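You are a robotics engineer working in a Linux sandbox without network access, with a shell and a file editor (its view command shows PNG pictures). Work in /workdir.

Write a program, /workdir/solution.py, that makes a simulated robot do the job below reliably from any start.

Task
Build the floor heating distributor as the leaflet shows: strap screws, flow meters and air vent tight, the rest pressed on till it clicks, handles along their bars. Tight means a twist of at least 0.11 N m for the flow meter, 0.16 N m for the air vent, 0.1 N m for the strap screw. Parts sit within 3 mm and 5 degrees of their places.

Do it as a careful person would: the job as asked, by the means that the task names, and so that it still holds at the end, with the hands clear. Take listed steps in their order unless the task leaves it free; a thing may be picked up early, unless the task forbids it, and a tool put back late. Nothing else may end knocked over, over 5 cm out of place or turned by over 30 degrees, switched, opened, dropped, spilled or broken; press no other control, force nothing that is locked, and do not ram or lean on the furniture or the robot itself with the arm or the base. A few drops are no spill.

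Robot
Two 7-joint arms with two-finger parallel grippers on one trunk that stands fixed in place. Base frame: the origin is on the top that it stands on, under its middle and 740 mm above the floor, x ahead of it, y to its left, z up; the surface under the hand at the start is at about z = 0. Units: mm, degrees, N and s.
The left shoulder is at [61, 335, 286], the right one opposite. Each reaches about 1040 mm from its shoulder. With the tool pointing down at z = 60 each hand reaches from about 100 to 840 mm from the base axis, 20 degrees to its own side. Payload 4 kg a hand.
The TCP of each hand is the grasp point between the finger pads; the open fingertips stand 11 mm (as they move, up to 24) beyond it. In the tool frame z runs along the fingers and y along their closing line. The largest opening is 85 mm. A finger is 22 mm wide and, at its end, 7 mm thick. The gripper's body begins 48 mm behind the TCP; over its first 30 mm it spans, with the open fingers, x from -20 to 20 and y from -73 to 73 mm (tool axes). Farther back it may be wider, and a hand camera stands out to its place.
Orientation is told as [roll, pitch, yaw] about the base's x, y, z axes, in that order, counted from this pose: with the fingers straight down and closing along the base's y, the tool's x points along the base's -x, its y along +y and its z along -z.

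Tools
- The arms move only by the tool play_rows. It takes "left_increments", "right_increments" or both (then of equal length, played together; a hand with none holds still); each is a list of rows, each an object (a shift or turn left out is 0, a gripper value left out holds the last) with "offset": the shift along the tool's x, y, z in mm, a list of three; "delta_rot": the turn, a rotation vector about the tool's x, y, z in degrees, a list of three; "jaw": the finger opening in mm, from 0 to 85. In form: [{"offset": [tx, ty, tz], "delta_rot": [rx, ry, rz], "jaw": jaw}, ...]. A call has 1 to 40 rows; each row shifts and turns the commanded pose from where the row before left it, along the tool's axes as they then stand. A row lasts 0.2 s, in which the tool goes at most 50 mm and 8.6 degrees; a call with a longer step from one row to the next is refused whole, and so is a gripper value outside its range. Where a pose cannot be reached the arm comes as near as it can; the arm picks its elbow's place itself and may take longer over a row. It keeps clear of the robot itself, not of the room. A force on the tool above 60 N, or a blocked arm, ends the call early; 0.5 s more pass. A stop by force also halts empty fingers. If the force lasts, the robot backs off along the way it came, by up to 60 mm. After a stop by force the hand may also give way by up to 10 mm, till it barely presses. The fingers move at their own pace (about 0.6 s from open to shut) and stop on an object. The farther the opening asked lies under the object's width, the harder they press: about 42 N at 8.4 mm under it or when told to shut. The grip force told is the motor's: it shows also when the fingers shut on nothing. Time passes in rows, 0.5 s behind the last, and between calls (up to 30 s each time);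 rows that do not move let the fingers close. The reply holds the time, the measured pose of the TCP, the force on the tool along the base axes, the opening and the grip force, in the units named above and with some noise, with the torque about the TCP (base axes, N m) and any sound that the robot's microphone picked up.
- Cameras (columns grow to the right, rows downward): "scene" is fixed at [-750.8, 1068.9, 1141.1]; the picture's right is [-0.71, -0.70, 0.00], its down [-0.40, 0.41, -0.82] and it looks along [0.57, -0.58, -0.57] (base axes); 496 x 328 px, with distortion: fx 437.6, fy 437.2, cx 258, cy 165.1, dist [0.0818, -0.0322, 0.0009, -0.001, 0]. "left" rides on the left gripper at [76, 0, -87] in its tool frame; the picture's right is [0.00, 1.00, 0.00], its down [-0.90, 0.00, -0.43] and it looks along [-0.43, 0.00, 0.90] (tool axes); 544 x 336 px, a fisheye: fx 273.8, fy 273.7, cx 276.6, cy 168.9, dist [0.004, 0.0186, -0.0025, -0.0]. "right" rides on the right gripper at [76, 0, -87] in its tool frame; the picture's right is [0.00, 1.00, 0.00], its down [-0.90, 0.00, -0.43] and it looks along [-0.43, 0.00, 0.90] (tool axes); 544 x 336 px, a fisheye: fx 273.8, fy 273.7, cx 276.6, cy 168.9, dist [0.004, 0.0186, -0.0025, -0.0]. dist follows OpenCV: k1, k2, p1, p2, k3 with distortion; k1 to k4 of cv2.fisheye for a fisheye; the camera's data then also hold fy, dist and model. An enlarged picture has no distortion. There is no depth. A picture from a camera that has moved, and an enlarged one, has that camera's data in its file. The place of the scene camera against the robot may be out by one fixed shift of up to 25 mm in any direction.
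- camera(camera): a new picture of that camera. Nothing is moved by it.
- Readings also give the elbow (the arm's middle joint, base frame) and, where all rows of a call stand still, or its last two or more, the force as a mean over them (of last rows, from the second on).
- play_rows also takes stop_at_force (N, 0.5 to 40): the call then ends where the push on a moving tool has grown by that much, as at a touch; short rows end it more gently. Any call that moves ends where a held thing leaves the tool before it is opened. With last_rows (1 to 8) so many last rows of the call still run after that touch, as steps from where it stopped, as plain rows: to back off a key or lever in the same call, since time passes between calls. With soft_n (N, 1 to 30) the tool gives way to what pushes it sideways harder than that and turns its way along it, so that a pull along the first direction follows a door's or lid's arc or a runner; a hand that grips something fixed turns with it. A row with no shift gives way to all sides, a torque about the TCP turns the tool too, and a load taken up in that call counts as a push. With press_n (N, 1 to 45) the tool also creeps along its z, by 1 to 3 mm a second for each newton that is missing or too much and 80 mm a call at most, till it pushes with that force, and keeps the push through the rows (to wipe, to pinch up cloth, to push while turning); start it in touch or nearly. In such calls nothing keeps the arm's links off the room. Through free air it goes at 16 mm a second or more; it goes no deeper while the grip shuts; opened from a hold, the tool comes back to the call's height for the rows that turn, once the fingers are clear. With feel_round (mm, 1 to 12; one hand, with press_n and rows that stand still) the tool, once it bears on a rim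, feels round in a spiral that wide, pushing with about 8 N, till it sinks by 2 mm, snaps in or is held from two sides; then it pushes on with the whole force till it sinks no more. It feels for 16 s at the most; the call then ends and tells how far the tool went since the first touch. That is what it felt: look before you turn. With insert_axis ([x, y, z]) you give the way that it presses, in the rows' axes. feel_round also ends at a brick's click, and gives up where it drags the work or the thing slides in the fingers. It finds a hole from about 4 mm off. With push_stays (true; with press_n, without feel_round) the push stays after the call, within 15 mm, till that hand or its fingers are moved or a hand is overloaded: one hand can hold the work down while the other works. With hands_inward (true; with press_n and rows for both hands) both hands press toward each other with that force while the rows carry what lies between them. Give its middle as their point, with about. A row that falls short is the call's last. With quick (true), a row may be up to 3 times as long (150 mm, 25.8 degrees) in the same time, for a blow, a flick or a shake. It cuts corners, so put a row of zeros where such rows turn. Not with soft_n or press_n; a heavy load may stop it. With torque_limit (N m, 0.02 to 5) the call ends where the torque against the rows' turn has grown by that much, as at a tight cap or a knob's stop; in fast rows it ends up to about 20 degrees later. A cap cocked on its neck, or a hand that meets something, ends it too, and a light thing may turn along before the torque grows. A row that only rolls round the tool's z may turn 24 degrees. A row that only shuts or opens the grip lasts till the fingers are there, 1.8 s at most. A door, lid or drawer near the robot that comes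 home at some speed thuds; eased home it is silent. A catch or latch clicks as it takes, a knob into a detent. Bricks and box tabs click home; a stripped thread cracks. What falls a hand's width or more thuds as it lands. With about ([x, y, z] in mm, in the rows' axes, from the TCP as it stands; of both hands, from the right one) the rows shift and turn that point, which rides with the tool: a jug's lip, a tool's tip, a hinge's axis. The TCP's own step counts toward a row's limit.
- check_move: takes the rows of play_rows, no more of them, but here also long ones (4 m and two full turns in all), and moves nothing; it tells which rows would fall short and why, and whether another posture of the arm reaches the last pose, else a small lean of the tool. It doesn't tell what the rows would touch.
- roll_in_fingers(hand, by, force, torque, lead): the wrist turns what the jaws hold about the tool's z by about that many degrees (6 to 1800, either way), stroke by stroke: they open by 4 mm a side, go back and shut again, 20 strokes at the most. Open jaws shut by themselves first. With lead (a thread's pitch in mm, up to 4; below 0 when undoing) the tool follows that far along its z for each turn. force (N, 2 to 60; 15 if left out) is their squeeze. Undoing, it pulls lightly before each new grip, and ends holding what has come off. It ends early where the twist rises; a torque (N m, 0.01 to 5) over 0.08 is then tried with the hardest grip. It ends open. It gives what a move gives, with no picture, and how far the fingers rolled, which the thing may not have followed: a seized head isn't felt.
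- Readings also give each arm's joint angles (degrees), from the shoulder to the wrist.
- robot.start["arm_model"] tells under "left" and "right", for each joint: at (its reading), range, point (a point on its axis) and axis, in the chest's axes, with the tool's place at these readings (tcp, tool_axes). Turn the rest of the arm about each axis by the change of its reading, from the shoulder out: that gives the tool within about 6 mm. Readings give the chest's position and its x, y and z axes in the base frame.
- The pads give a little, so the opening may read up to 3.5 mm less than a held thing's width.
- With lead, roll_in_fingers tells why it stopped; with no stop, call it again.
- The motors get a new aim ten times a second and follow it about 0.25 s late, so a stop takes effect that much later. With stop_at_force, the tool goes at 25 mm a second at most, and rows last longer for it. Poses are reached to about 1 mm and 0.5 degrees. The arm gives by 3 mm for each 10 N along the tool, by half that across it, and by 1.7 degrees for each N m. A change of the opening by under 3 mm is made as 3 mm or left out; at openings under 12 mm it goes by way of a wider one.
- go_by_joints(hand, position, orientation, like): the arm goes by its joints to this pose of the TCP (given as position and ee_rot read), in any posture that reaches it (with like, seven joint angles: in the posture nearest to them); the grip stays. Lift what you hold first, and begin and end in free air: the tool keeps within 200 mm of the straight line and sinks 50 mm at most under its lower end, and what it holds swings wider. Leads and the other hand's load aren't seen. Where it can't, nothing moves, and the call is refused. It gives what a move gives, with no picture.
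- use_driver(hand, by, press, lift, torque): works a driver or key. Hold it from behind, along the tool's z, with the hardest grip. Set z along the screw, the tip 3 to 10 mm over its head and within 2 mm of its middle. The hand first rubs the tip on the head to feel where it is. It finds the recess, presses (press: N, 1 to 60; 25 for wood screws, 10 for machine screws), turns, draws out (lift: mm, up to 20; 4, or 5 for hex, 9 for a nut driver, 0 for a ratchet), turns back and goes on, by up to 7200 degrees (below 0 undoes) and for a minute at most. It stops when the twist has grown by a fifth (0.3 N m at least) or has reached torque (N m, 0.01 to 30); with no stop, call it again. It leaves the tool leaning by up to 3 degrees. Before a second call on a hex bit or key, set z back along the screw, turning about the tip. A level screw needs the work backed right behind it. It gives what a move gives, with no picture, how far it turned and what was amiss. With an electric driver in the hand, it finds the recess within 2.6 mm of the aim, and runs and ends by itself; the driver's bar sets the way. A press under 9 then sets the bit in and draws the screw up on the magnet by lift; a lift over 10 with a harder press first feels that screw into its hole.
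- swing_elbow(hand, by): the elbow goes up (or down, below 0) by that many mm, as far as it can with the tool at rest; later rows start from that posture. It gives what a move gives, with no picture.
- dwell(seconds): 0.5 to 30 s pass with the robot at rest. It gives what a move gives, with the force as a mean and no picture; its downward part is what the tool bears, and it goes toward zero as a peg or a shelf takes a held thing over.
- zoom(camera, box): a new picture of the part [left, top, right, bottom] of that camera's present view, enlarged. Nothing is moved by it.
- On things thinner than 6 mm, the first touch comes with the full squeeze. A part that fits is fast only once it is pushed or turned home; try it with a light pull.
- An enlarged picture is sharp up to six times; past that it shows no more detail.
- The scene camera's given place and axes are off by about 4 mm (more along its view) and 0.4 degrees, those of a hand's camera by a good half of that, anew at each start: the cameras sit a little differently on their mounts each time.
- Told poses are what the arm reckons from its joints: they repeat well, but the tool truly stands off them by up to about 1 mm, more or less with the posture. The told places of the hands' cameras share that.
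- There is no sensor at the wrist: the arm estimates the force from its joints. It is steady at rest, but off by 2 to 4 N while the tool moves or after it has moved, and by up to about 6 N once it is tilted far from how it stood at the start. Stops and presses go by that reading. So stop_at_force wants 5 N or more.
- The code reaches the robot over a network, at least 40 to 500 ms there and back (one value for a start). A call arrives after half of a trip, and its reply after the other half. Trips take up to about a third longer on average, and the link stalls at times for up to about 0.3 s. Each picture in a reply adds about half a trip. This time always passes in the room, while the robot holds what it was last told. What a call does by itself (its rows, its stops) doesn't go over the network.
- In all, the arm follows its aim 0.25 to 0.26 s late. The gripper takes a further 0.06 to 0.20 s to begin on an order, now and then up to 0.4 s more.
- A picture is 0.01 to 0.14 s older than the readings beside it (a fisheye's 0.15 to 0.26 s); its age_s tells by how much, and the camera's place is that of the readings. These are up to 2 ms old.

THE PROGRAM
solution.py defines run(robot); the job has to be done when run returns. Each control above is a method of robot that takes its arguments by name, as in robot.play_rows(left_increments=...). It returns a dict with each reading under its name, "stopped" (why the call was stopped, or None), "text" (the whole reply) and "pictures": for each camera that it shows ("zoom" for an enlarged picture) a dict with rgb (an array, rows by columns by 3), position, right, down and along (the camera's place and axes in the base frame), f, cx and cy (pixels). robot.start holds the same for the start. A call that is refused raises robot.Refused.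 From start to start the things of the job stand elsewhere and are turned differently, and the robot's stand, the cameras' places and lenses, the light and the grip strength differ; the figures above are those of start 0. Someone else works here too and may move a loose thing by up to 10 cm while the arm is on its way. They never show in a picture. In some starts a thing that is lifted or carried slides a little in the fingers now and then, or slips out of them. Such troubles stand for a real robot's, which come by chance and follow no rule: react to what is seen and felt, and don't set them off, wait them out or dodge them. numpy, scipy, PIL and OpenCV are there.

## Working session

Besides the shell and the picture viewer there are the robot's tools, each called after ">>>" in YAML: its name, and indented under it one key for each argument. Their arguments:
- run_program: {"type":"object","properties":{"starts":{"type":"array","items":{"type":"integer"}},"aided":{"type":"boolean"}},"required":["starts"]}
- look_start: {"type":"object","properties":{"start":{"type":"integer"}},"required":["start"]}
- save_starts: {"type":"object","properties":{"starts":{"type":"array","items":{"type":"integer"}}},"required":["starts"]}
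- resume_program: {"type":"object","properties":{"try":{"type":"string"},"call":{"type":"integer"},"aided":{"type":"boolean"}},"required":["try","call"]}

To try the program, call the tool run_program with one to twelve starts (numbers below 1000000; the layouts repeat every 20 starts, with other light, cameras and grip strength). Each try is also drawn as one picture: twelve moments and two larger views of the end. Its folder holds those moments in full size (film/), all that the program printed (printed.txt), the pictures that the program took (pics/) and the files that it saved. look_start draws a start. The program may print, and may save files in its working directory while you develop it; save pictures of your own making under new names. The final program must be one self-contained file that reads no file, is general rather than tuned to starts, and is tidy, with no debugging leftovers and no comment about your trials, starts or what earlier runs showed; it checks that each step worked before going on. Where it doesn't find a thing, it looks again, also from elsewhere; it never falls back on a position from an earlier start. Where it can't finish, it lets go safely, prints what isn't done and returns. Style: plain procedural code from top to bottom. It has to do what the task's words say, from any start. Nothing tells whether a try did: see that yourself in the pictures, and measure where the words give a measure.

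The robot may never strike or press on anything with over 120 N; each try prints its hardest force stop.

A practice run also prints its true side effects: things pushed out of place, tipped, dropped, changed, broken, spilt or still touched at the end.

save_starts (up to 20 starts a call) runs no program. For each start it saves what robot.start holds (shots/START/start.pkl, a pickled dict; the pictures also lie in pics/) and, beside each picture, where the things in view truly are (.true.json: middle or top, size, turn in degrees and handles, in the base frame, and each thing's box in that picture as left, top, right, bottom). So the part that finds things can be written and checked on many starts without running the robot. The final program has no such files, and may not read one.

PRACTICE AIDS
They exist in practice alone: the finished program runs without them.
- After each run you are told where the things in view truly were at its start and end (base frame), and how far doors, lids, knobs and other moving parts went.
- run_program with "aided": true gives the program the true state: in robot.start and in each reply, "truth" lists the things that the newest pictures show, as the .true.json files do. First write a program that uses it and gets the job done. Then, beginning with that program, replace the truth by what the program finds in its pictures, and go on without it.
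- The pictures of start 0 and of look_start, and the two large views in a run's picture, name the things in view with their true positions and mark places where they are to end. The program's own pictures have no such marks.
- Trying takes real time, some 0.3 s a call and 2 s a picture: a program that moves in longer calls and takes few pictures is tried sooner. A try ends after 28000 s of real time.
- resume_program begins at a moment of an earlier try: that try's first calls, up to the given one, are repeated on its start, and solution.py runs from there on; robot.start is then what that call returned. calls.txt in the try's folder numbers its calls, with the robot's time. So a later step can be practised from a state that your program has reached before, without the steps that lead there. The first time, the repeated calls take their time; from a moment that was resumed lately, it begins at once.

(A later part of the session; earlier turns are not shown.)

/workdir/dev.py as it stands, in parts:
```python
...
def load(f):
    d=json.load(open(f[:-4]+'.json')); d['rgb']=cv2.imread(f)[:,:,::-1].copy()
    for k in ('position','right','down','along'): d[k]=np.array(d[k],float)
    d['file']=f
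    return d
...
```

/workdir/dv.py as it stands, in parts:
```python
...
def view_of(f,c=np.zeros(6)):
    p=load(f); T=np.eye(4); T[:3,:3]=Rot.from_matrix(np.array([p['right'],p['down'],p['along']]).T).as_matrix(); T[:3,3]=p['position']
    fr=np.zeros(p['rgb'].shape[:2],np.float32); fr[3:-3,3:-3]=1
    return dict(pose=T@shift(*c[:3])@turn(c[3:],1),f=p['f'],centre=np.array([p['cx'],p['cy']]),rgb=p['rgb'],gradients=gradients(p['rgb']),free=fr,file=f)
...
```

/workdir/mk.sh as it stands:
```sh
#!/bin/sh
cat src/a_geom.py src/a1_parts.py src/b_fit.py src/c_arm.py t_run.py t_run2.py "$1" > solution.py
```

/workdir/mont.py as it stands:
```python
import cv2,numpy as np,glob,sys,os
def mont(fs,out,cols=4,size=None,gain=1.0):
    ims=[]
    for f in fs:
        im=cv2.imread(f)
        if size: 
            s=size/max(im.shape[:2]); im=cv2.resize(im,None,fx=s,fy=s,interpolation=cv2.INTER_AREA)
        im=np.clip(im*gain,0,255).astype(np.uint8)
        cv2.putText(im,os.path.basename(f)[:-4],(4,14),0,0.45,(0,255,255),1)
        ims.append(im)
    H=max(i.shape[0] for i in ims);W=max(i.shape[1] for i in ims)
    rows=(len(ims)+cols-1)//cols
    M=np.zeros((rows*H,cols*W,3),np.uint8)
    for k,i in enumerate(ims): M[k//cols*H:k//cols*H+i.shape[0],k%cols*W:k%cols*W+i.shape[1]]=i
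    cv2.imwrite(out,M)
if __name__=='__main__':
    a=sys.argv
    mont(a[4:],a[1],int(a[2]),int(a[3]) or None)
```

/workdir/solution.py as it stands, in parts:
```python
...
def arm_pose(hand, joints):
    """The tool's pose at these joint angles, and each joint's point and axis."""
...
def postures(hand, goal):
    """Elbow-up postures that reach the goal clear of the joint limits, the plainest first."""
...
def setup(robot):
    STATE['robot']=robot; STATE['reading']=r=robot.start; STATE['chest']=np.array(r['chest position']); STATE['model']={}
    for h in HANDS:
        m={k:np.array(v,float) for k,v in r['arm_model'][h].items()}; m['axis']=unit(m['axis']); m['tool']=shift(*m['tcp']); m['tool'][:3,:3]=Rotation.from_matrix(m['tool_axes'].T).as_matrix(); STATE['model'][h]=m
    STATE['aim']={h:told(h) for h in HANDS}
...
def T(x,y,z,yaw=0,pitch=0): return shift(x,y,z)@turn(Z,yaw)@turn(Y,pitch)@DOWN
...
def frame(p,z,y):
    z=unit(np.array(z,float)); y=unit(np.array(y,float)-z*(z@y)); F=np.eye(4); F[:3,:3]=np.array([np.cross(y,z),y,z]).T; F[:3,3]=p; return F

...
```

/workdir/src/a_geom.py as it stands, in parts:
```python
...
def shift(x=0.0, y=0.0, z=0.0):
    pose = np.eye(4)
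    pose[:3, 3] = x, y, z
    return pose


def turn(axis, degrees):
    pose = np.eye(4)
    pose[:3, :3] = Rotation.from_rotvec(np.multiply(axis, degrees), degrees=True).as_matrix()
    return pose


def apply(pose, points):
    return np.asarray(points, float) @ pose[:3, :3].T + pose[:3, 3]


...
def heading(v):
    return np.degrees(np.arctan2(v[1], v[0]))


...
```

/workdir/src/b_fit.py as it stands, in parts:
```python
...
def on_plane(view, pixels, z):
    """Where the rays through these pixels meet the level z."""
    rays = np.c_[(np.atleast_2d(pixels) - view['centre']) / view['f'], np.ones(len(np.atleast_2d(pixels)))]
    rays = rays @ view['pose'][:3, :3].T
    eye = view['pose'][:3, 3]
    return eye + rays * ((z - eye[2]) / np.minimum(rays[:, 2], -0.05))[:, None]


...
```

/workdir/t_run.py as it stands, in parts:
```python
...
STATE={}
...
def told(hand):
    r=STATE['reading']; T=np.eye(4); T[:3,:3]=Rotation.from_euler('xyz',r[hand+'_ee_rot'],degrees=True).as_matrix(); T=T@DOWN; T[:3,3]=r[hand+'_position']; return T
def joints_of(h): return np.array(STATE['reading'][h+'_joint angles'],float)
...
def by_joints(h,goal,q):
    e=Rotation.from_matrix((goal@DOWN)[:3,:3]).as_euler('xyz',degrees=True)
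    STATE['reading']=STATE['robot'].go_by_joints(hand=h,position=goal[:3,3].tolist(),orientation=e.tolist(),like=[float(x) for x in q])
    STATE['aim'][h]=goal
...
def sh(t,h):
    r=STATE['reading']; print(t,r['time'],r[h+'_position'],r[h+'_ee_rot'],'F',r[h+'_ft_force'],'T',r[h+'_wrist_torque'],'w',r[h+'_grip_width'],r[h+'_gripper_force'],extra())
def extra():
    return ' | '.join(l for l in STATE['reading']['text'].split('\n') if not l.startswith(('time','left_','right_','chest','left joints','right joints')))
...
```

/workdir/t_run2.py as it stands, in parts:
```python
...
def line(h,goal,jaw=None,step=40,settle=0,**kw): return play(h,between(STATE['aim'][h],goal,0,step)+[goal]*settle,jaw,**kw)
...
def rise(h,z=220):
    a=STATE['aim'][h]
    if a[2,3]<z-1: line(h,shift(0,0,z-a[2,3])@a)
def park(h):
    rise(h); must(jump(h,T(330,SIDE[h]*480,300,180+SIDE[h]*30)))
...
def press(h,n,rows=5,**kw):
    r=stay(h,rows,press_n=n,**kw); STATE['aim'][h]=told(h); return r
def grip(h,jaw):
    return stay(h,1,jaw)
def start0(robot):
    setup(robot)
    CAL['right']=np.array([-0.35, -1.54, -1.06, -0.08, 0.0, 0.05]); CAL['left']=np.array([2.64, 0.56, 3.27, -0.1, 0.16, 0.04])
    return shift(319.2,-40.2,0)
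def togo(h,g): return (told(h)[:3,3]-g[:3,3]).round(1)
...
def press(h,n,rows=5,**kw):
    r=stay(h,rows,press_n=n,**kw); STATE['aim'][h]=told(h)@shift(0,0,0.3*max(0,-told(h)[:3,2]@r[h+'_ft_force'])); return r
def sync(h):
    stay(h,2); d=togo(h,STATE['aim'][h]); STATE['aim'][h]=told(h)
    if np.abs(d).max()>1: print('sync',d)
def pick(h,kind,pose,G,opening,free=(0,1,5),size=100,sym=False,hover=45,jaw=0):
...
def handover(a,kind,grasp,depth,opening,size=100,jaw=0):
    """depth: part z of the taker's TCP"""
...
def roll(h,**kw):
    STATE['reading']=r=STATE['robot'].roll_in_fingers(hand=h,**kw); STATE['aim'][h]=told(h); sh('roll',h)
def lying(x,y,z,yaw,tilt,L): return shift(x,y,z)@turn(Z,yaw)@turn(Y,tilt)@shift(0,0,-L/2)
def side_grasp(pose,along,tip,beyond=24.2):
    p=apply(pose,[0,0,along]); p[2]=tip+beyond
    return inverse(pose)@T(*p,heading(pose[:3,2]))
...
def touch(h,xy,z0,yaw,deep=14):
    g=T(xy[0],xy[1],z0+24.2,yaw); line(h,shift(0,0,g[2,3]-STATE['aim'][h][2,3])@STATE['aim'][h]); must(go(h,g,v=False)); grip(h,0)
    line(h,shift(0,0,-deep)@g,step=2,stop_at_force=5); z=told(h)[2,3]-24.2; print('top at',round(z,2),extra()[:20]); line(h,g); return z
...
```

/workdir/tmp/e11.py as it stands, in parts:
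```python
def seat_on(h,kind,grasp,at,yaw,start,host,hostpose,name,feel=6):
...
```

```bash
cd /workdir && cat > tmp/k1.py <<'EOF'
import pickle,time
exec(open('solution.py').read())
class R: start=pickle.load(open('shots/0/start.pkl','rb'))
setup(R)
np.set_printoptions(suppress=True,precision=0)
q0=next(postures('left',T(311,317,170,84))); print(q0)
A=frame([330,20,300],[0,-1,-1],[1,0,0])
for q in postures('left',A): print(q)
q1=next(postures('left',A))
for s in np.linspace(0,1,9):
    p,pts,_=arm_pose('left',q0+(q1-q0)*s); print(p[:3,3],(p[:3,2]*100),pts[3])
t=time.time(); 
for i in range(100): arm_pose('left',q0)
print(time.time()-t)
EOF
python3 tmp/k1.py; tail -3 runs/025_start0/calls.txt
```

```text
[  3.   4.   0. 131.   0.  44.  93.]
[ 18.   4.   0. 122. -57.  53. -73.]
[ 18.   4.   0. 122. 123. -53. 107.]
[ 18.   4.   0. 122. -57.  53. -73.]
[ 18.   4.   0. 122. -57.  53. -73.]
[ 51.   4.  35. 123. -59.  56. -70.]
[ 51.   4.  35. 123. -59.  56. -70.]
[ 51.   4.  35. 123. -59.  56. -70.]
[ 51.   4.  35. 123. -59.  56. -70.]
[-14.   6. -35. 121. -54.  50. -76.]
[-14.   6. -35. 121. -54.  50. -76.]
[311. 317. 170.] [  -0.    0. -100.] [ 93. 334. 705.]
[314. 281. 176.] [  -0.   -9. -100.] [ 93. 333. 705.]
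[317. 244. 184.] [ -0. -18. -98.] [ 93. 332. 705.]
[320. 206. 196.] [ -0. -27. -96.] [ 93. 331. 705.]
[323. 167. 210.] [ -0. -36. -93.] [ 93. 329. 705.]
[326. 129. 228.] [ -0. -45. -89.] [ 92. 328. 706.]
[328.  92. 249.] [ -0. -54. -84.] [ 92. 327. 706.]
[329.  55. 273.] [  0. -63. -78.] [ 92. 326. 706.]
[330.  20. 300.] [  0. -71. -71.] [ 92. 325. 706.]
0.010666608810424805
412 778.5 s play_rows
413 779.8 s play_rows
414 780.0 s zoom
```

```bash
cd /workdir && cat > tmp/e12.py <<'EOF'

def run(robot):
    plate=start0(robot); h='left'
    print(joints_of('left'),joints_of('right'),told('right')[:3,3])
    A=frame([330,20,300],[0,-1,-1],[1,0,0]); q1=next(postures(h,A)); q0=joints_of(h)
    try: by_joints(h,A,q1); print('direct ok')
    except robot.Refused as e: print('direct',e)
    for s in (0.25,0.5,0.75,1):
        q=q0+(q1-q0)*s; p=arm_pose(h,q)[0] if s<1 else A
        try: by_joints(h,p,q); print(s,'ok',STATE['reading']['time'],joints_of(h),q.round())
        except robot.Refused as e: print(s,e,q.round())
EOF
./mk.sh tmp/e12.py
```

```text
(no output)
```

>>> resume_program:
  try: "025_start0"
  call: 414

```text
start 0: the program ran to its end; ended at 792 s after 5 calls; force stops 0; side effects: hm meter1 is still touched; picture: runs/026_start0/film.png
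truly, at the start (base frame, mm): flow bar middle [175.0, 99.0, 36.0], turned -61.0 degrees; return bar middle [346.0, -275.0, 42.0], turned 0.0 degrees; bracket strap middle [428.0, 118.0, 8.0], turned -110.0 degrees; bracket strap middle [482.0, -115.0, 8.0], turned 8.0 degrees; flow meter middle [241.0, 284.0, 10.0], turned -1.0 degrees; flow meter middle [315.0, 339.0, 10.0], turned 84.0 degrees; flow meter middle [283.0, 422.0, 10.0], turned -78.0 degrees; lock ring middle [444.0, 500.0, 8.0], turned -90.0 degrees; lock ring middle [306.0, 520.0, 8.0], turned -89.0 degrees; lock ring middle [512.0, 243.0, 8.0], turned -26.0 degrees; valve actuator middle [433.0, -357.0, 20.0], turned 13.0 degrees; valve actuator middle [314.0, -391.0, 20.0], turned -123.0 degrees; valve actuator middle [285.0, -467.0, 20.0], turned -40.0 degrees; red valve handle middle [553.0, 415.0, 11.0], turned 56.0 degrees; blue valve handle middle [235.0, -347.0, 11.0], turned 152.0 degrees; strap screw middle [210.0, 392.0, 4.0], turned 113.0 degrees
truly, at the end (base frame, mm): flow bar middle [372.0, -31.0, 56.0], turned -90.0 degrees; return bar middle [269.0, -30.0, 56.0], turned -90.0 degrees; bracket strap middle [321.0, 53.0, 73.0], turned -90.0 degrees; bracket strap middle [321.0, -132.0, 72.0], turned -90.0 degrees; flow meter middle [241.0, 288.0, 10.0], turned 74.0 degrees; flow meter middle [330.0, -6.0, 305.0], turned 91.0 degrees; flow meter middle [283.0, 422.0, 10.0], turned -78.0 degrees; lock ring middle [444.0, 500.0, 8.0], turned -90.0 degrees; lock ring middle [306.0, 520.0, 8.0], turned -89.0 degrees; lock ring middle [512.0, 243.0, 8.0], turned -26.0 degrees; valve actuator middle [433.0, -357.0, 20.0], turned 13.0 degrees; valve actuator middle [314.0, -391.0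, 20.0], turned -123.0 degrees; valve actuator middle [285.0, -467.0, 20.0], turned -40.0 degrees; red valve handle middle [553.0, 415.0, 11.0], turned 56.0 degrees; blue valve handle middle [235.0, -347.0, 11.0], turned 152.0 degrees; strap screw middle [210.0, 392.0, 4.0], turned 113.0 degrees
[ 10.2   4.2   7.9 131.6  -0.7  44.2  94.4] [-10.5   1.1  19.3 106.9  -0.4  72.4   0.2] [ 330.5 -479.9  300. ]
direct it found no way there; nothing moved
0.25 ok 783.3 [ 13.5   4.2   7.5 129.2 -15.1  46.7  53.3] [ 12.   4.   6. 129. -15.  46.  53.]
0.5 ok 786.2 [ 17.1   4.1   7.3 127.  -29.3  48.9  11.8] [ 14.   4.   4. 127. -29.  49.  11.]
0.75 ok 789.2 [ 20.5   4.2   6.6 124.7 -43.5  51.1 -29.7] [ 16.   4.   2. 124. -43.  51. -31.]
1 ok 792.2 [ 23.6   4.2   5.5 122.1 -57.1  53.6 -72.4] [ 18.   4.   0. 122. -57.  53. -73.]
```

```bash
cd /workdir; cat >> t_run2.py <<'EOF'
def jump(h,g):
    q1=next(postures(h,g),None)
    if q1 is None: print('no posture',h,g[:3,3]); return False
    q0=joints_of(h); n=int(np.abs(q1-q0).max()/70)+1
    for i in range(1,n+1):
        q=q0+(q1-q0)*i/n; p=arm_pose(h,q)[0] if i<n else g
        try: by_joints(h,p,q)
        except STATE['robot'].Refused: print('refused',q.round()); line(h,p)
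    return True
EOF
./mk.sh tmp/e11.py
```

```text
(no output)
```

>>> resume_program:
  try: "024_start0"
  call: 398

```text
start 0: the program ran to its end; ended at 983 s after 85 calls; force stops 0; side effects: none; picture: runs/027_start0/film.png
truly, at the start (base frame, mm): flow bar middle [175.0, 99.0, 36.0], turned -61.0 degrees; return bar middle [346.0, -275.0, 42.0], turned 0.0 degrees; bracket strap middle [428.0, 118.0, 8.0], turned -110.0 degrees; bracket strap middle [482.0, -115.0, 8.0], turned 8.0 degrees; flow meter middle [241.0, 284.0, 10.0], turned -1.0 degrees; flow meter middle [315.0, 339.0, 10.0], turned 84.0 degrees; flow meter middle [283.0, 422.0, 10.0], turned -78.0 degrees; lock ring middle [444.0, 500.0, 8.0], turned -90.0 degrees; lock ring middle [306.0, 520.0, 8.0], turned -89.0 degrees; lock ring middle [512.0, 243.0, 8.0], turned -26.0 degrees; valve actuator middle [433.0, -357.0, 20.0], turned 13.0 degrees; valve actuator middle [314.0, -391.0, 20.0], turned -123.0 degrees; valve actuator middle [285.0, -467.0, 20.0], turned -40.0 degrees; red valve handle middle [553.0, 415.0, 11.0], turned 56.0 degrees; blue valve handle middle [235.0, -347.0, 11.0], turned 152.0 degrees; strap screw middle [210.0, 392.0, 4.0], turned 113.0 degrees
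truly, at the end (base frame, mm): flow bar middle [372.0, -31.0, 56.0], turned -90.0 degrees; return bar middle [269.0, -30.0, 56.0], turned -90.0 degrees; bracket strap middle [321.0, 52.0, 73.0], turned -90.0 degrees; bracket strap middle [321.0, -132.0, 72.0], turned -90.0 degrees; flow meter middle [241.0, 288.0, 10.0], turned 74.0 degrees; flow meter middle [372.0, -40.0, 107.0], turned 95.0 degrees; flow meter middle [283.0, 422.0, 10.0], turned -78.0 degrees; lock ring middle [372.0, -40.0, 96.0], turned -179.0 degrees; lock ring middle [306.0, 520.0, 8.0], turned -89.0 degrees; lock ring middle [512.0, 243.0, 8.0], turned -26.0 degrees; valve actuator middle [433.0, -357.0, 20.0], turned 13.0 degrees; valve actuator middle [314.0, -391.0, 20.0], turned -123.0 degrees; valve actuator middle [285.0, -467.0, 20.0], turned -40.0 degrees; red valve handle middle [553.0, 415.0, 11.0], turned 56.0 degrees; blue valve handle middle [235.0, -347.0, 11.0], turned 152.0 degrees; strap screw middle [210.0, 392.0, 4.0], turned 113.0 degrees
66
[-0.4 -0.6 13.6]
down 822.9 [370.9, -40.2, 135.5] [0.0, -0.1, -179.9] F [0.4, 0.0, -1.2] T [0.01, 0.05, -0.05] w 14.9 42.1 stopped in row 6 (right hand): the force on the tool changed by as much as was asked; the commanded pose now lies on the row's line, as far along as the tool got
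[-0.5  0.4  5.8]
press 824.6 [371.0, -40.2, 135.5] [0.0, -0.2, -179.9] F [-2.0, -0.3, 5.1] T [-0.03, 0.12, -0.07] w 14.9 41.8 
[-0.4  0.4  5.8]
roll 887.0 [371.3, -40.2, 132.1] [0.1, 0.1, 9.5] F [0.7, -1.0, -0.5] T [0.11, 0.05, 0.07] w 22.3 0.0 fingers rolled: 890.0 | strokes: 6
[-0.1  0.4  2.4]
roll 921.5 [371.4, -40.3, 131.7] [-0.2, -0.3, -175.8] F [0.3, -0.3, 0.4] T [0.05, 0.12, 0.18] w 22.3 0.1 fingers rolled: 181.0 | strokes: 4 | stopped: the twist at the wrist rose to the torque asked for
[-0.   0.3  2. ]
top at 136.8 stopped in row 8 (ri
lock ring [443.9 498.6   0. ][0. 0. 0.] 0.81
lock ring [443.9 498.9   0. ][0. 0. 0.] 0.76
at 944.7 [445.2, 499.1, 25.8] [-0.1, 0.2, 180.0] F [-1.0, 0.3, -1.2] T [0.06, -0.13, -0.04] w 48.5 0.1 
[1.3 0.2 0.1]
grip 946.0 [445.4, 499.1, 26.1] [-0.2, 0.2, 179.9] F [-0.9, 0.3, -0.9] T [0.05, -0.12, -0.05] w 28.8 42.0 
held [-1.4  0.4  0.7][0.  0.3 0. ] d [-0.7 -0.4  1.3] 0.76 w 28.8
flow meter [-1.2  0.4  0. ] 0.5162721593580768
[ 0.6  0.6 51.7]
down 962.5 [371.6, -42.1, 126.4] [-0.2, 0.6, 89.9] F [-0.2, 1.1, 0.7] T [-0.18, 0.03, -0.2] w 28.8 41.9 stopped in row 16 (left hand): the force on the tool changed by as much as was asked; the commanded pose now lies on the row's line, as far along as the tool got
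[ 1.2 -0.2 11.3]
press 5 964.8 [371.4, -41.2, 116.1] [-0.2, 0.5, 90.0] F [-2.4, 1.0, 0.0] T [0.0, -0.04, -0.04] w 28.8 41.4 
left to go [1.  0.7 1. ]
press 10 967.1 [371.2, -41.5, 115.6] [-0.2, 0.4, 89.9] F [-4.9, 3.5, 10.8] T [0.11, -0.01, 0.0] w 28.8 42.0 
left to go [0.8 0.4 0.5]
press 15 969.4 [371.2, -41.5, 115.6] [-0.2, 0.5, 89.9] F [-5.6, 4.6, 14.5] T [0.13, 0.02, -0.01] w 28.8 41.6 
left to go [0.8 0.4 0.5]
press 20 971.7 [371.2, -41.6, 115.5] [-0.3, 0.5, 89.9] F [-6.7, 6.0, 20.0] T [0.16, 0.05, 0.0] w 28.8 41.5 
left to go [0.8 0.3 0.4]
press 30 974.0 [371.1, -42.1, 110.8] [-0.3, 0.6, 89.9] F [-7.7, 8.2, 27.3] T [0.16, 0.12, 0.11] w 28.8 41.2 heard: snap
left to go [ 0.7 -0.2 -4.3]
relax 975.3 [371.1, -42.1, 110.8] [-0.3, 0.6, 89.9] F [-4.6, 2.6, 11.2] T [0.1, -0.13, 0.02] w 28.8 41.9 
pull 978.3 [371.1, -42.1, 110.9] [-0.1, 0.6, 90.0] F [-3.3, 1.2, 7.2] T [0.08, -0.07, 0.04] w 28.8 41.3 
[ 0.7 -0.2 -4.2]
sync [ 0.2 -0.1 -6. ]
```

```bash
cd /workdir
head -22 runs/027_start0/printed.txt | cut -c1-220; tail -1 runs/027_start0/calls.txt
R=runs/027_start0; python3 mont.py tmp/a.png 4 440 $R/pick_flow_meter.png $R/held_flow_meter.png $R/ho_b_flow_meter.png $R/taken_flow_meter.png $R/hover_meter.png $R/pick_lock_ring.png $R/held_lock_ring.png $R/hover_ring.png
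python3 - <<'EOF'
exec(open('/workdir/dv.py').read())
v=view_of('runs/005_start0/pics/115_zoom.png',np.array([2.64,0.56,3.27,-0.1,0.16,0.04])); print(on_plane(v,[[318*544/380,50*544/380]],14))
EOF
```

```text
flow meter [310.9 308.5  13.2][-68.6  76.8  61.8] 0.82
flow meter [311.3 308.6  13.2][-68.7  76.8  61.8] 0.83
at 775.2 [312.0, 316.6, 25.9] [0.0, 0.0, 83.7] F [-0.8, 0.4, -0.7] T [-0.01, -0.16, 0.0] w 44.9 0.1 
[-0.2  0.1  0.1]
grip 776.5 [311.8, 316.6, 25.8] [0.1, 0.0, 83.7] F [-0.8, 0.3, -0.6] T [0.03, -0.17, -0.01] w 24.7 41.8 
held [-0.4  1.2 -1.4][ 0.2 -0.  -0. ] d [-0.5  0.5  0. ] 0.76 w 24.7
taker sees [-0.   0.1  0.1] 0.59
both see [-0.4  0.3  0.5] 0.6 0.67
taker at 802.9 [330.1, -25.5, 319.6] [-51.1, -0.1, -180.0] F [1.3, -1.4, -0.2] T [0.07, 0.04, -0.14] w 31.9 0.0 
[-0.3  0.2 -0.5]
taker grip 804.1 [330.2, -25.6, 319.9] [-51.1, 0.0, -180.0] F [1.5, -1.5, -0.2] T [0.23, 0.08, 0.09] w 14.9 41.8 
giver 804.1 [330.5, 19.9, 299.9] [0.0, -45.0, -89.8] F [-1.1, 1.7, -0.7] T [-0.6, 0.02, -0.21] w 24.7 42.0 
taken [ 2.3  7.3 -6.1][ 0.  -0.7 -0.8] d [-1.   0.2  3.2] 0.62 w 14.9
[[ 0.000e+00  1.000e+00 -2.000e-02 -9.700e-01]
 [ 1.000e+00 -0.000e+00  0.000e+00 -9.000e-02]
 [ 0.000e+00 -2.000e-02 -1.000e+00  5.727e+01]
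 [ 0.000e+00  0.000e+00  0.000e+00  1.000e+00]]
flow bar [-0.3 -0.4  0. ] 0.4896550364498566
[-0.4 -0.6 13.6]
down 822.9 [370.9, -40.2, 135.5] [0.0, -0.1, -179.9] F [0.4, 0.0, -1.2] T [0.01, 0.05, -0.05] w 14.9 42.1 stopped in row 6 (right hand): the force on the tool changed by as much as was asked; the commanded pose now lies 
[-0.5  0.4  5.8]
press 824.6 [371.0, -40.2, 135.5] [0.0, -0.2, -179.9] F [-2.0, -0.3, 5.1] T [-0.03, 0.12, -0.07] w 14.9 41.8 
483 983.3 s play_rows
[[143.73277044 324.92836662  14.        ]]
```

View /workdir/tmp/a.png

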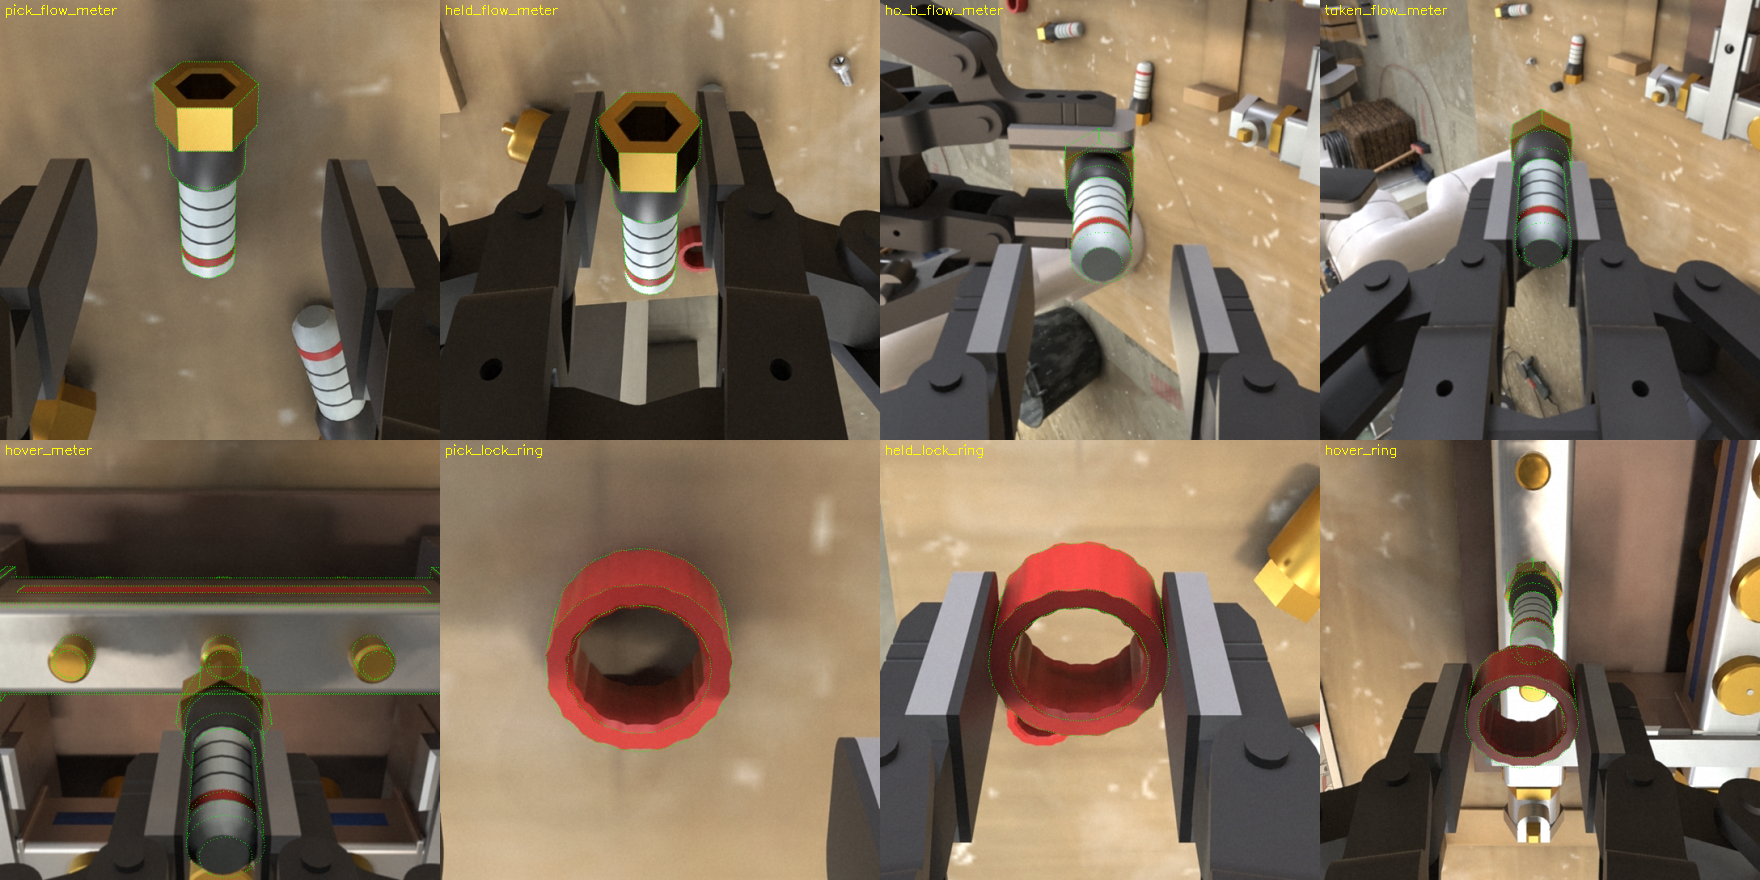

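```bash
cd /workdir && python3 - <<'EOF'
s=open('tmp/e11.py').read()
head=s[:s.index('def run(robot)')]
open('t_run2.py','a').write(head)
open('tmp/e13.py','w').write('''
def push(h,g,forces=(5,10,15,20,25,30,38)):
    for n in forces:
        press(h,n,6); r=STATE['reading']; print('press',n,togo(h,g),r[h+'_ft_force'],extra())
        if 'heard' in extra(): break
def run(robot):
    plate=start0(robot); sync('left'); park('left')
    flow=plate@shift(52.5,0,59.5)@turn(Z,-90); ret=plate@shift(-50.8,0.5,59.5)@turn(Z,-90)
    m=lying(433,-357,20,13,90,52); 
    m=lying(314,-391,20,-123,90,52)
    grasp=pick('right','actuator',m,side_grasp(m,13,7.3,22.7),60,size=110)
    grasp=handover('right','actuator',grasp,28+22.7,54,size=110)
    print(grasp.round(2)); grasp=shift(0,0,50.7)@turn(X,180); h='left'
    at=apply(ret,[0,0,16])
    g=seat_on(h,'actuator',grasp,at,90,9,'return bar',ret,'act'); push(h,g)
    grip(h,52); rise(h,180); touch(h,at[:2],140,90,18); rise(h); sync(h); park(h)
    h='right'
    grasp=pick(h,'thermometer',shift(466,-437.5,0),T(0,0,12+22.8,180),56,free=(0,1),size=80)
    at=apply(ret,[128,0,16])
    g=seat_on(h,'thermometer',grasp,at,90,10,'return bar',ret,'thermo'); push(h,g)
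    grip(h,52); rise(h,180); touch(h,at[:2],112,90,16); rise(h); sync(h)
    hd=shift(235,-347,0)@turn(Z,152)
    grasp=pick(h,'blue handle',hd,T(0,0,2+24.2,0),36,size=90)
    at=apply(ret,[-142,0,25])
    g=seat_on(h,'blue handle',grasp,at,90,8,'return bar',ret,'handle'); push(h,g)
    grip(h,32); rise(h,180); touch(h,at[:2],110,0,16); rise(h); sync(h); park(h)
    m=lying(386,408,16,-31,90,53)
    grasp=pick('left','air vent',m,side_grasp(m,12,4,23.4),52,size=110)
    grasp=handover('left','air vent',grasp,27+23.4,46,size=110)
    print(grasp.round(2)); grasp=shift(0,0,50.4)@turn(X,180); h='right'
    at=apply(flow,[128,0,16])
    g=seat_on(h,'air vent',grasp,at,180,10,'flow bar',flow,'vent')
    press(h,6); sh('press',h); print(togo(h,g))
    for k in range(4):
        roll(h,by=1800,force=25,lead=0.05,torque=0.24); print(togo(h,g))
        if 'stopped' in extra(): break
    touch(h,at[:2],140,heading(-told(h)[:3,0]),16); rise(h); sync(h)
''')
EOF
./mk.sh tmp/e13.py
```

```text
(no output)
```

>>> resume_program:
  try: "027_start0"
  call: 483

```text
start 0: the program ran to its end; ended at 1364 s after 174 calls; force stops 0; side effects: none; picture: runs/028_start0/film.png
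truly, at the start (base frame, mm): flow bar middle [175.0, 99.0, 36.0], turned -61.0 degrees; return bar middle [346.0, -275.0, 42.0], turned 0.0 degrees; bracket strap middle [428.0, 118.0, 8.0], turned -110.0 degrees; bracket strap middle [482.0, -115.0, 8.0], turned 8.0 degrees; flow meter middle [241.0, 284.0, 10.0], turned -1.0 degrees; flow meter middle [315.0, 339.0, 10.0], turned 84.0 degrees; flow meter middle [283.0, 422.0, 10.0], turned -78.0 degrees; lock ring middle [444.0, 500.0, 8.0], turned -90.0 degrees; lock ring middle [306.0, 520.0, 8.0], turned -89.0 degrees; lock ring middle [512.0, 243.0, 8.0], turned -26.0 degrees; valve actuator middle [433.0, -357.0, 20.0], turned 13.0 degrees; valve actuator middle [314.0, -391.0, 20.0], turned -123.0 degrees; valve actuator middle [285.0, -467.0, 20.0], turned -40.0 degrees; red valve handle middle [553.0, 415.0, 11.0], turned 56.0 degrees; blue valve handle middle [235.0, -347.0, 11.0], turned 152.0 degrees; strap screw middle [210.0, 392.0, 4.0], turned 113.0 degrees
truly, at the end (base frame, mm): flow bar middle [372.0, -31.0, 56.0], turned -90.0 degrees; return bar middle [269.0, -30.0, 56.0], turned -90.0 degrees; bracket strap middle [321.0, 52.0, 73.0], turned -90.0 degrees; bracket strap middle [321.0, -132.0, 72.0], turned -90.0 degrees; flow meter middle [241.0, 288.0, 10.0], turned 74.0 degrees; flow meter middle [372.0, -40.0, 107.0], turned 95.0 degrees; flow meter middle [283.0, 422.0, 10.0], turned -78.0 degrees; lock ring middle [372.0, -40.0, 96.0], turned -179.0 degrees; lock ring middle [306.0, 520.0, 8.0], turned -89.0 degrees; lock ring middle [512.0, 243.0, 8.0], turned -26.0 degrees; valve actuator middle [433.0, -357.0, 20.0], turned 13.0 degrees; valve actuator middle [269.0, -39.0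, 102.0], turned -1.0 degrees; valve actuator middle [285.0, -467.0, 20.0], turned -40.0 degrees; red valve handle middle [553.0, 415.0, 11.0], turned 56.0 degrees; blue valve handle middle [235.0, -347.0, 11.0], turned 152.0 degrees; strap screw middle [210.0, 392.0, 4.0], turned 113.0 degrees
0.5396833135926731
[ 0.3  0.  10.9]
down 1169.5 [270.7, 86.2, 204.6] [0.6, -7.2, 89.9] F [0.6, -0.2, -0.8] T [-0.03, 0.02, 0.1] w 0.0 34.0 
[ 0.1  0.  -2.9]
press 5 [ -0.2   1.9 -17.6] [0.6, -1.1, -1.5] 
press 10 [ -0.4   5.1 -42.8] [-0.4, -1.0, 0.8] 
press 15 [  0.3   8.5 -71.9] [-0.1, -0.7, -1.8] 
press 20 [  0.2  11.8 -91.8] [-0.9, -7.9, 19.2] 
press 25 [  0.3  11.8 -91.9] [-1.6, -9.1, 23.3] 
press 30 [  0.2  11.9 -91.9] [-1.3, -12.1, 29.2] 
press 38 [  0.3  11.9 -91.9] [-3.5, -16.0, 37.6] 
top at 91.6 stopped in row 9 (ri
air vent [365.7 426.   16. ][ 24.3  87.6 -24.3] 0.68
air vent [365.6 425.8  16. ][ 24.2  87.6 -24.2] 0.74
at 1219.2 [375.3, 420.4, 27.0] [0.2, 0.1, -31.1] F [-1.0, -2.1, -0.7] T [0.25, -0.18, -0.08] w 52.3 0.1 
[-0.6  0.7 -0.4]
grip 1221.0 [375.4, 420.5, 27.1] [0.2, 0.1, -31.1] F [-1.0, -2.0, -0.7] T [0.24, -0.19, -0.07] w 31.7 41.7 
held [-2.2  1.3  1. ][0.4 0.6 0. ] d [0.6 0.  0.2] 0.8 w 31.7
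taker sees [0.3 0.5 0.3] 0.48
both see [-0.1 -0.2  0.5] 0.5 0.54
taker at 1239.8 [329.6, -15.8, 319.5] [-45.3, -0.5, -179.6] F [0.0, -1.9, -1.3] T [0.44, -0.19, 0.04] w 46.3 0.1 
[-0.4  0.2 -0.5]
taker grip 1241.5 [329.7, -15.8, 319.8] [-45.4, -0.5, -179.6] F [-0.3, -1.6, -1.3] T [0.26, -0.24, -0.02] w 31.9 41.9 
giver 1241.5 [330.1, 19.8, 300.2] [0.2, -44.9, -90.0] F [-0.7, 0.3, -1.8] T [-0.14, 0.04, -0.16] w 31.7 41.5 
taken [ 0.2  4.2 -3.9][-0.  -0.3 -0.3] d [-1.2 -0.1  3.2] 0.68 w 31.9
[[ 0.000e+00  1.000e+00 -1.000e-02 -8.300e-01]
 [ 1.000e+00 -0.000e+00 -0.000e+00 -8.000e-02]
 [-0.000e+00 -1.000e-02 -1.000e+00  5.333e+01]
 [ 0.000e+00  0.000e+00  0.000e+00  1.000e+00]]
flow bar [-0.3 -0.4  0. ] 0.3048764933725487
[-0.8 -0.2 12.8]
down 1259.9 [371.0, -168.5, 131.5] [-0.2, -0.1, -179.9] F [0.2, -0.5, -0.5] T [-0.06, 0.12, 0.37] w 31.9 41.7 stopped in row 5 (right hand): the force on the tool changed by as much as was asked; the commanded pose now lies on the row's line, as far along as the tool got
[-0.4  0.1  5.6]
press 1261.6 [371.1, -168.5, 131.5] [-0.2, -0.2, -179.9] F [-2.1, 0.4, 4.3] T [-0.06, 0.14, 0.36] w 31.9 41.4 
[-0.3  0.1  5.6]
roll 1328.4 [371.5, -168.4, 129.4] [0.5, 0.0, -19.7] F [-0.2, 0.2, -0.7] T [-0.09, 0.02, 0.34] w 47.5 0.0 fingers rolled: 920.0 | strokes: 6
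[0.1 0.2 3.5]
roll 1355.4 [371.5, -168.4, 129.0] [-0.2, -0.5, 65.6] F [1.8, 1.2, -0.6] T [-0.14, 0.36, 0.15] w 47.5 0.1 fingers rolled: 143.0 | strokes: 3 | stopped: the twist at the wrist rose to the torque asked for
[0.1 0.2 3.1]
top at 128.6 stopped in row 9 (ri
```

```bash
cd /workdir; cut -c1-210 runs/028_start0/printed.txt
```

```text
actuator [ 326.8 -369.6   20. ][ 92.9  50.2 -92.9] 0.67
actuator [ 326.9 -369.4   20. ][ 93.   50.2 -93. ] 0.64
at 999.6 [319.9, -380.5, 30.3] [-0.1, -0.2, -122.9] F [-0.2, -0.8, -0.1] T [-0.01, 0.13, 0.18] w 60.0 0.1 
[ 0.1 -0.2  0.3]
grip 1001.4 [319.8, -380.5, 30.3] [-0.1, -0.2, -123.3] F [0.2, -0.8, -0.1] T [0.01, 0.12, 0.23] w 39.6 42.0 
held [0.1 1.  0.9][ 0.1 -0.1 -0. ] d [ 0.6 -0.5 -0.7] 0.75 w 39.6
taker sees [-0.7 -0.2 -0.3] 0.54
both see [-1.3  0.2 -0.4] 0.5 0.58
taker at 1032.5 [329.5, 13.1, 319.0] [-44.9, 0.3, 0.1] F [-1.2, 2.2, -0.1] T [-0.52, 0.01, 0.25] w 53.5 0.0 
[0.  0.2 0.2]
taker grip 1033.8 [329.5, 13.4, 318.9] [-44.9, 0.3, 0.1] F [-1.2, 1.8, -0.5] T [-0.65, -0.05, -0.01] w 40.1 42.0 
giver 1033.8 [330.0, -20.1, 299.7] [-0.3, -44.9, 90.2] F [-0.2, -1.7, -3.0] T [0.39, 0.09, 0.26] w 39.6 41.7 
taken [ 1.6 -1.4 -0.9][ 0.  -0.4  0.4] d [ 0.2 -0.3 -1.6] 0.73 w 40.1
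[[-1.000e-02  1.000e+00  1.000e-02  2.000e-01]
 [ 1.000e+00  1.000e-02  0.000e+00 -6.200e-01]
 [ 0.000e+00  1.000e-02 -1.000e+00  4.953e+01]
 [ 0.000e+00  0.000e+00  0.000e+00  1.000e+00]]
return bar [-0.8  0.1  0. ] 0.2957819061365325
[ 0.5 -0.  11.8]
down 1055.8 [267.7, -39.5, 127.4] [-0.1, 0.0, 90.2] F [-1.0, -1.6, -0.9] T [0.1, -0.06, -0.07] w 40.1 41.3 stopped in row 5 (left hand): the force on the tool changed by as much as was asked; the commanded pose
[0.1 0.1 1.2]
press 5 [ 0.2 -0.4  1.1] [-0.1, -1.1, 3.1] 
press 10 [ 0.2 -0.7  0.8] [-0.6, 1.1, 9.0] 
press 15 [ 0.2 -0.7  0.7] [-2.3, 2.0, 13.4] 
press 20 [ 0.4 -0.2 -0.5] [-3.6, 5.6, 18.7] heard: snap
top at 127.6 stopped in row 8 (le
thermometer [ 463.2 -437.4    0. ][0. 0. 0.] 0.54
thermometer [ 463.2 -437.5    0. ][0. 0. 0.] 0.57
at 1091.3 [462.5, -436.8, 34.2] [-0.2, -0.1, 180.0] F [-0.4, 0.4, 0.4] T [0.07, -0.06, 0.3] w 56.4 0.1 
[-0.7  0.7 -0.6]
grip 1093.1 [462.6, -436.8, 34.4] [-0.2, -0.1, 180.0] F [-0.3, 0.6, 0.4] T [0.06, -0.05, 0.3] w 40.1 42.5 
held [  4.4   0.7 -11.8][-0.  -1.5 -0. ] d [ 0.8 -0.7  0. ] 0.75 w 40.1
return bar [-0.6 -0.   0. ] 0.27133361248855664
[ 0.6  1.  13.6]
down 1107.5 [268.0, -166.6, 118.1] [-0.2, -1.7, 90.0] F [0.6, -1.8, -0.7] T [0.21, 0.15, 0.14] w 40.1 41.9 stopped in row 4 (right hand): the force on the tool changed by as much as was asked; the commanded pos
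[0.2 0.6 8.1]
feel 1114.0 [268.4, -166.9, 115.6] [0.3, -2.1, 90.2] F [0.1, -0.7, -1.3] T [-0.09, 0.19, 0.0] w 40.1 41.2 the right tool went since the first touch: [0.2, -0.1, -2.1] | stopped in row 3 (right hand): it sank an
[0.6 0.3 5.6]
press 5 [0.6 0.2 5.6] [-0.7, -1.6, 4.6] 
press 10 [0.7 0.3 5.3] [-1.5, -2.2, 10.3] 
press 15 [0.5 0.5 4.4] [-2.5, -2.3, 16.1] 
press 20 [0.4 0.5 3.8] [-2.7, -2.8, 19.3] 
press 25 [0.7 0.2 0. ] [-2.5, -6.9, 24.2] heard: snap
top at 101.3 stopped in row 7 (ri
blue handle [ 233.7 -346.7    0. ][  0.    0.  152.4] 0.68
blue handle [ 233.9 -346.6    0. ][  0.    0.  152.4] 0.69
at 1148.0 [238.8, -347.3, 123.2] [0.3, -0.7, 152.0] F [1.0, -0.3, 0.3] T [-0.04, 0.12, 0.15] w 36.0 0.0 right hand out of reach, approached as far as the arm can: row 2 (row 2: joint 4 at its end (1 is at the s
[ 4.9 -0.7 97. ]
grip 1149.3 [238.9, -347.2, 123.2] [0.3, -0.7, 152.1] F [1.0, -0.2, 0.2] T [-0.06, 0.12, 0.16] w 0.0 32.7 
held [ 18.1 -10.9 -41.4][-3.  -5.7  0. ] d [2.8 0.9 0.8] 0.1 w 0.0
return bar [-0.6 -0.4  0. ] 0.5396833135926731
[ 0.3  0.  10.9]
down 1169.5 [270.7, 86.2, 204.6] [0.6, -7.2, 89.9] F [0.6, -0.2, -0.8] T [-0.03, 0.02, 0.1] w 0.0 34.0 
[ 0.1  0.  -2.9]
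press 5 [ -0.2   1.9 -17.6] [0.6, -1.1, -1.5] 
press 10 [ -0.4   5.1 -42.8] [-0.4, -1.0, 0.8] 
press 15 [  0.3   8.5 -71.9] [-0.1, -0.7, -1.8] 
press 20 [  0.2  11.8 -91.8] [-0.9, -7.9, 19.2] 
press 25 [  0.3  11.8 -91.9] [-1.6, -9.1, 23.3] 
press 30 [  0.2  11.9 -91.9] [-1.3, -12.1, 29.2] 
press 38 [  0.3  11.9 -91.9] [-3.5, -16.0, 37.6] 
top at 91.6 stopped in row 9 (ri
air vent [365.7 426.   16. ][ 24.3  87.6 -24.3] 0.68
air vent [365.6 425.8  16. ][ 24.2  87.6 -24.2] 0.74
at 1219.2 [375.3, 420.4, 27.0] [0.2, 0.1, -31.1] F [-1.0, -2.1, -0.7] T [0.25, -0.18, -0.08] w 52.3 0.1 
[-0.6  0.7 -0.4]
grip 1221.0 [375.4, 420.5, 27.1] [0.2, 0.1, -31.1] F [-1.0, -2.0, -0.7] T [0.24, -0.19, -0.07] w 31.7 41.7 
held [-2.2  1.3  1. ][0.4 0.6 0. ] d [0.6 0.  0.2] 0.8 w 31.7
taker sees [0.3 0.5 0.3] 0.48
both see [-0.1 -0.2  0.5] 0.5 0.54
taker at 1239.8 [329.6, -15.8, 319.5] [-45.3, -0.5, -179.6] F [0.0, -1.9, -1.3] T [0.44, -0.19, 0.04] w 46.3 0.1 
[-0.4  0.2 -0.5]
taker grip 1241.5 [329.7, -15.8, 319.8] [-45.4, -0.5, -179.6] F [-0.3, -1.6, -1.3] T [0.26, -0.24, -0.02] w 31.9 41.9 
giver 1241.5 [330.1, 19.8, 300.2] [0.2, -44.9, -90.0] F [-0.7, 0.3, -1.8] T [-0.14, 0.04, -0.16] w 31.7 41.5 
taken [ 0.2  4.2 -3.9][-0.  -0.3 -0.3] d [-1.2 -0.1  3.2] 0.68 w 31.9
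[[ 0.000e+00  1.000e+00 -1.000e-02 -8.300e-01]
 [ 1.000e+00 -0.000e+00 -0.000e+00 -8.000e-02]
 [-0.000e+00 -1.000e-02 -1.000e+00  5.333e+01]
 [ 0.000e+00  0.000e+00  0.000e+00  1.000e+00]]
flow bar [-0.3 -0.4  0. ] 0.3048764933725487
[-0.8 -0.2 12.8]
down 1259.9 [371.0, -168.5, 131.5] [-0.2, -0.1, -179.9] F [0.2, -0.5, -0.5] T [-0.06, 0.12, 0.37] w 31.9 41.7 stopped in row 5 (right hand): the force on the tool changed by as much as was asked; the commanded 
[-0.4  0.1  5.6]
press 1261.6 [371.1, -168.5, 131.5] [-0.2, -0.2, -179.9] F [-2.1, 0.4, 4.3] T [-0.06, 0.14, 0.36] w 31.9 41.4 
[-0.3  0.1  5.6]
roll 1328.4 [371.5, -168.4, 129.4] [0.5, 0.0, -19.7] F [-0.2, 0.2, -0.7] T [-0.09, 0.02, 0.34] w 47.5 0.0 fingers rolled: 920.0 | strokes: 6
[0.1 0.2 3.5]
roll 1355.4 [371.5, -168.4, 129.0] [-0.2, -0.5, 65.6] F [1.8, 1.2, -0.6] T [-0.14, 0.36, 0.15] w 47.5 0.1 fingers rolled: 143.0 | strokes: 3 | stopped: the twist at the wrist rose to the torque asked for
[0.1 0.2 3.1]
top at 128.6 stopped in row 9 (ri
```

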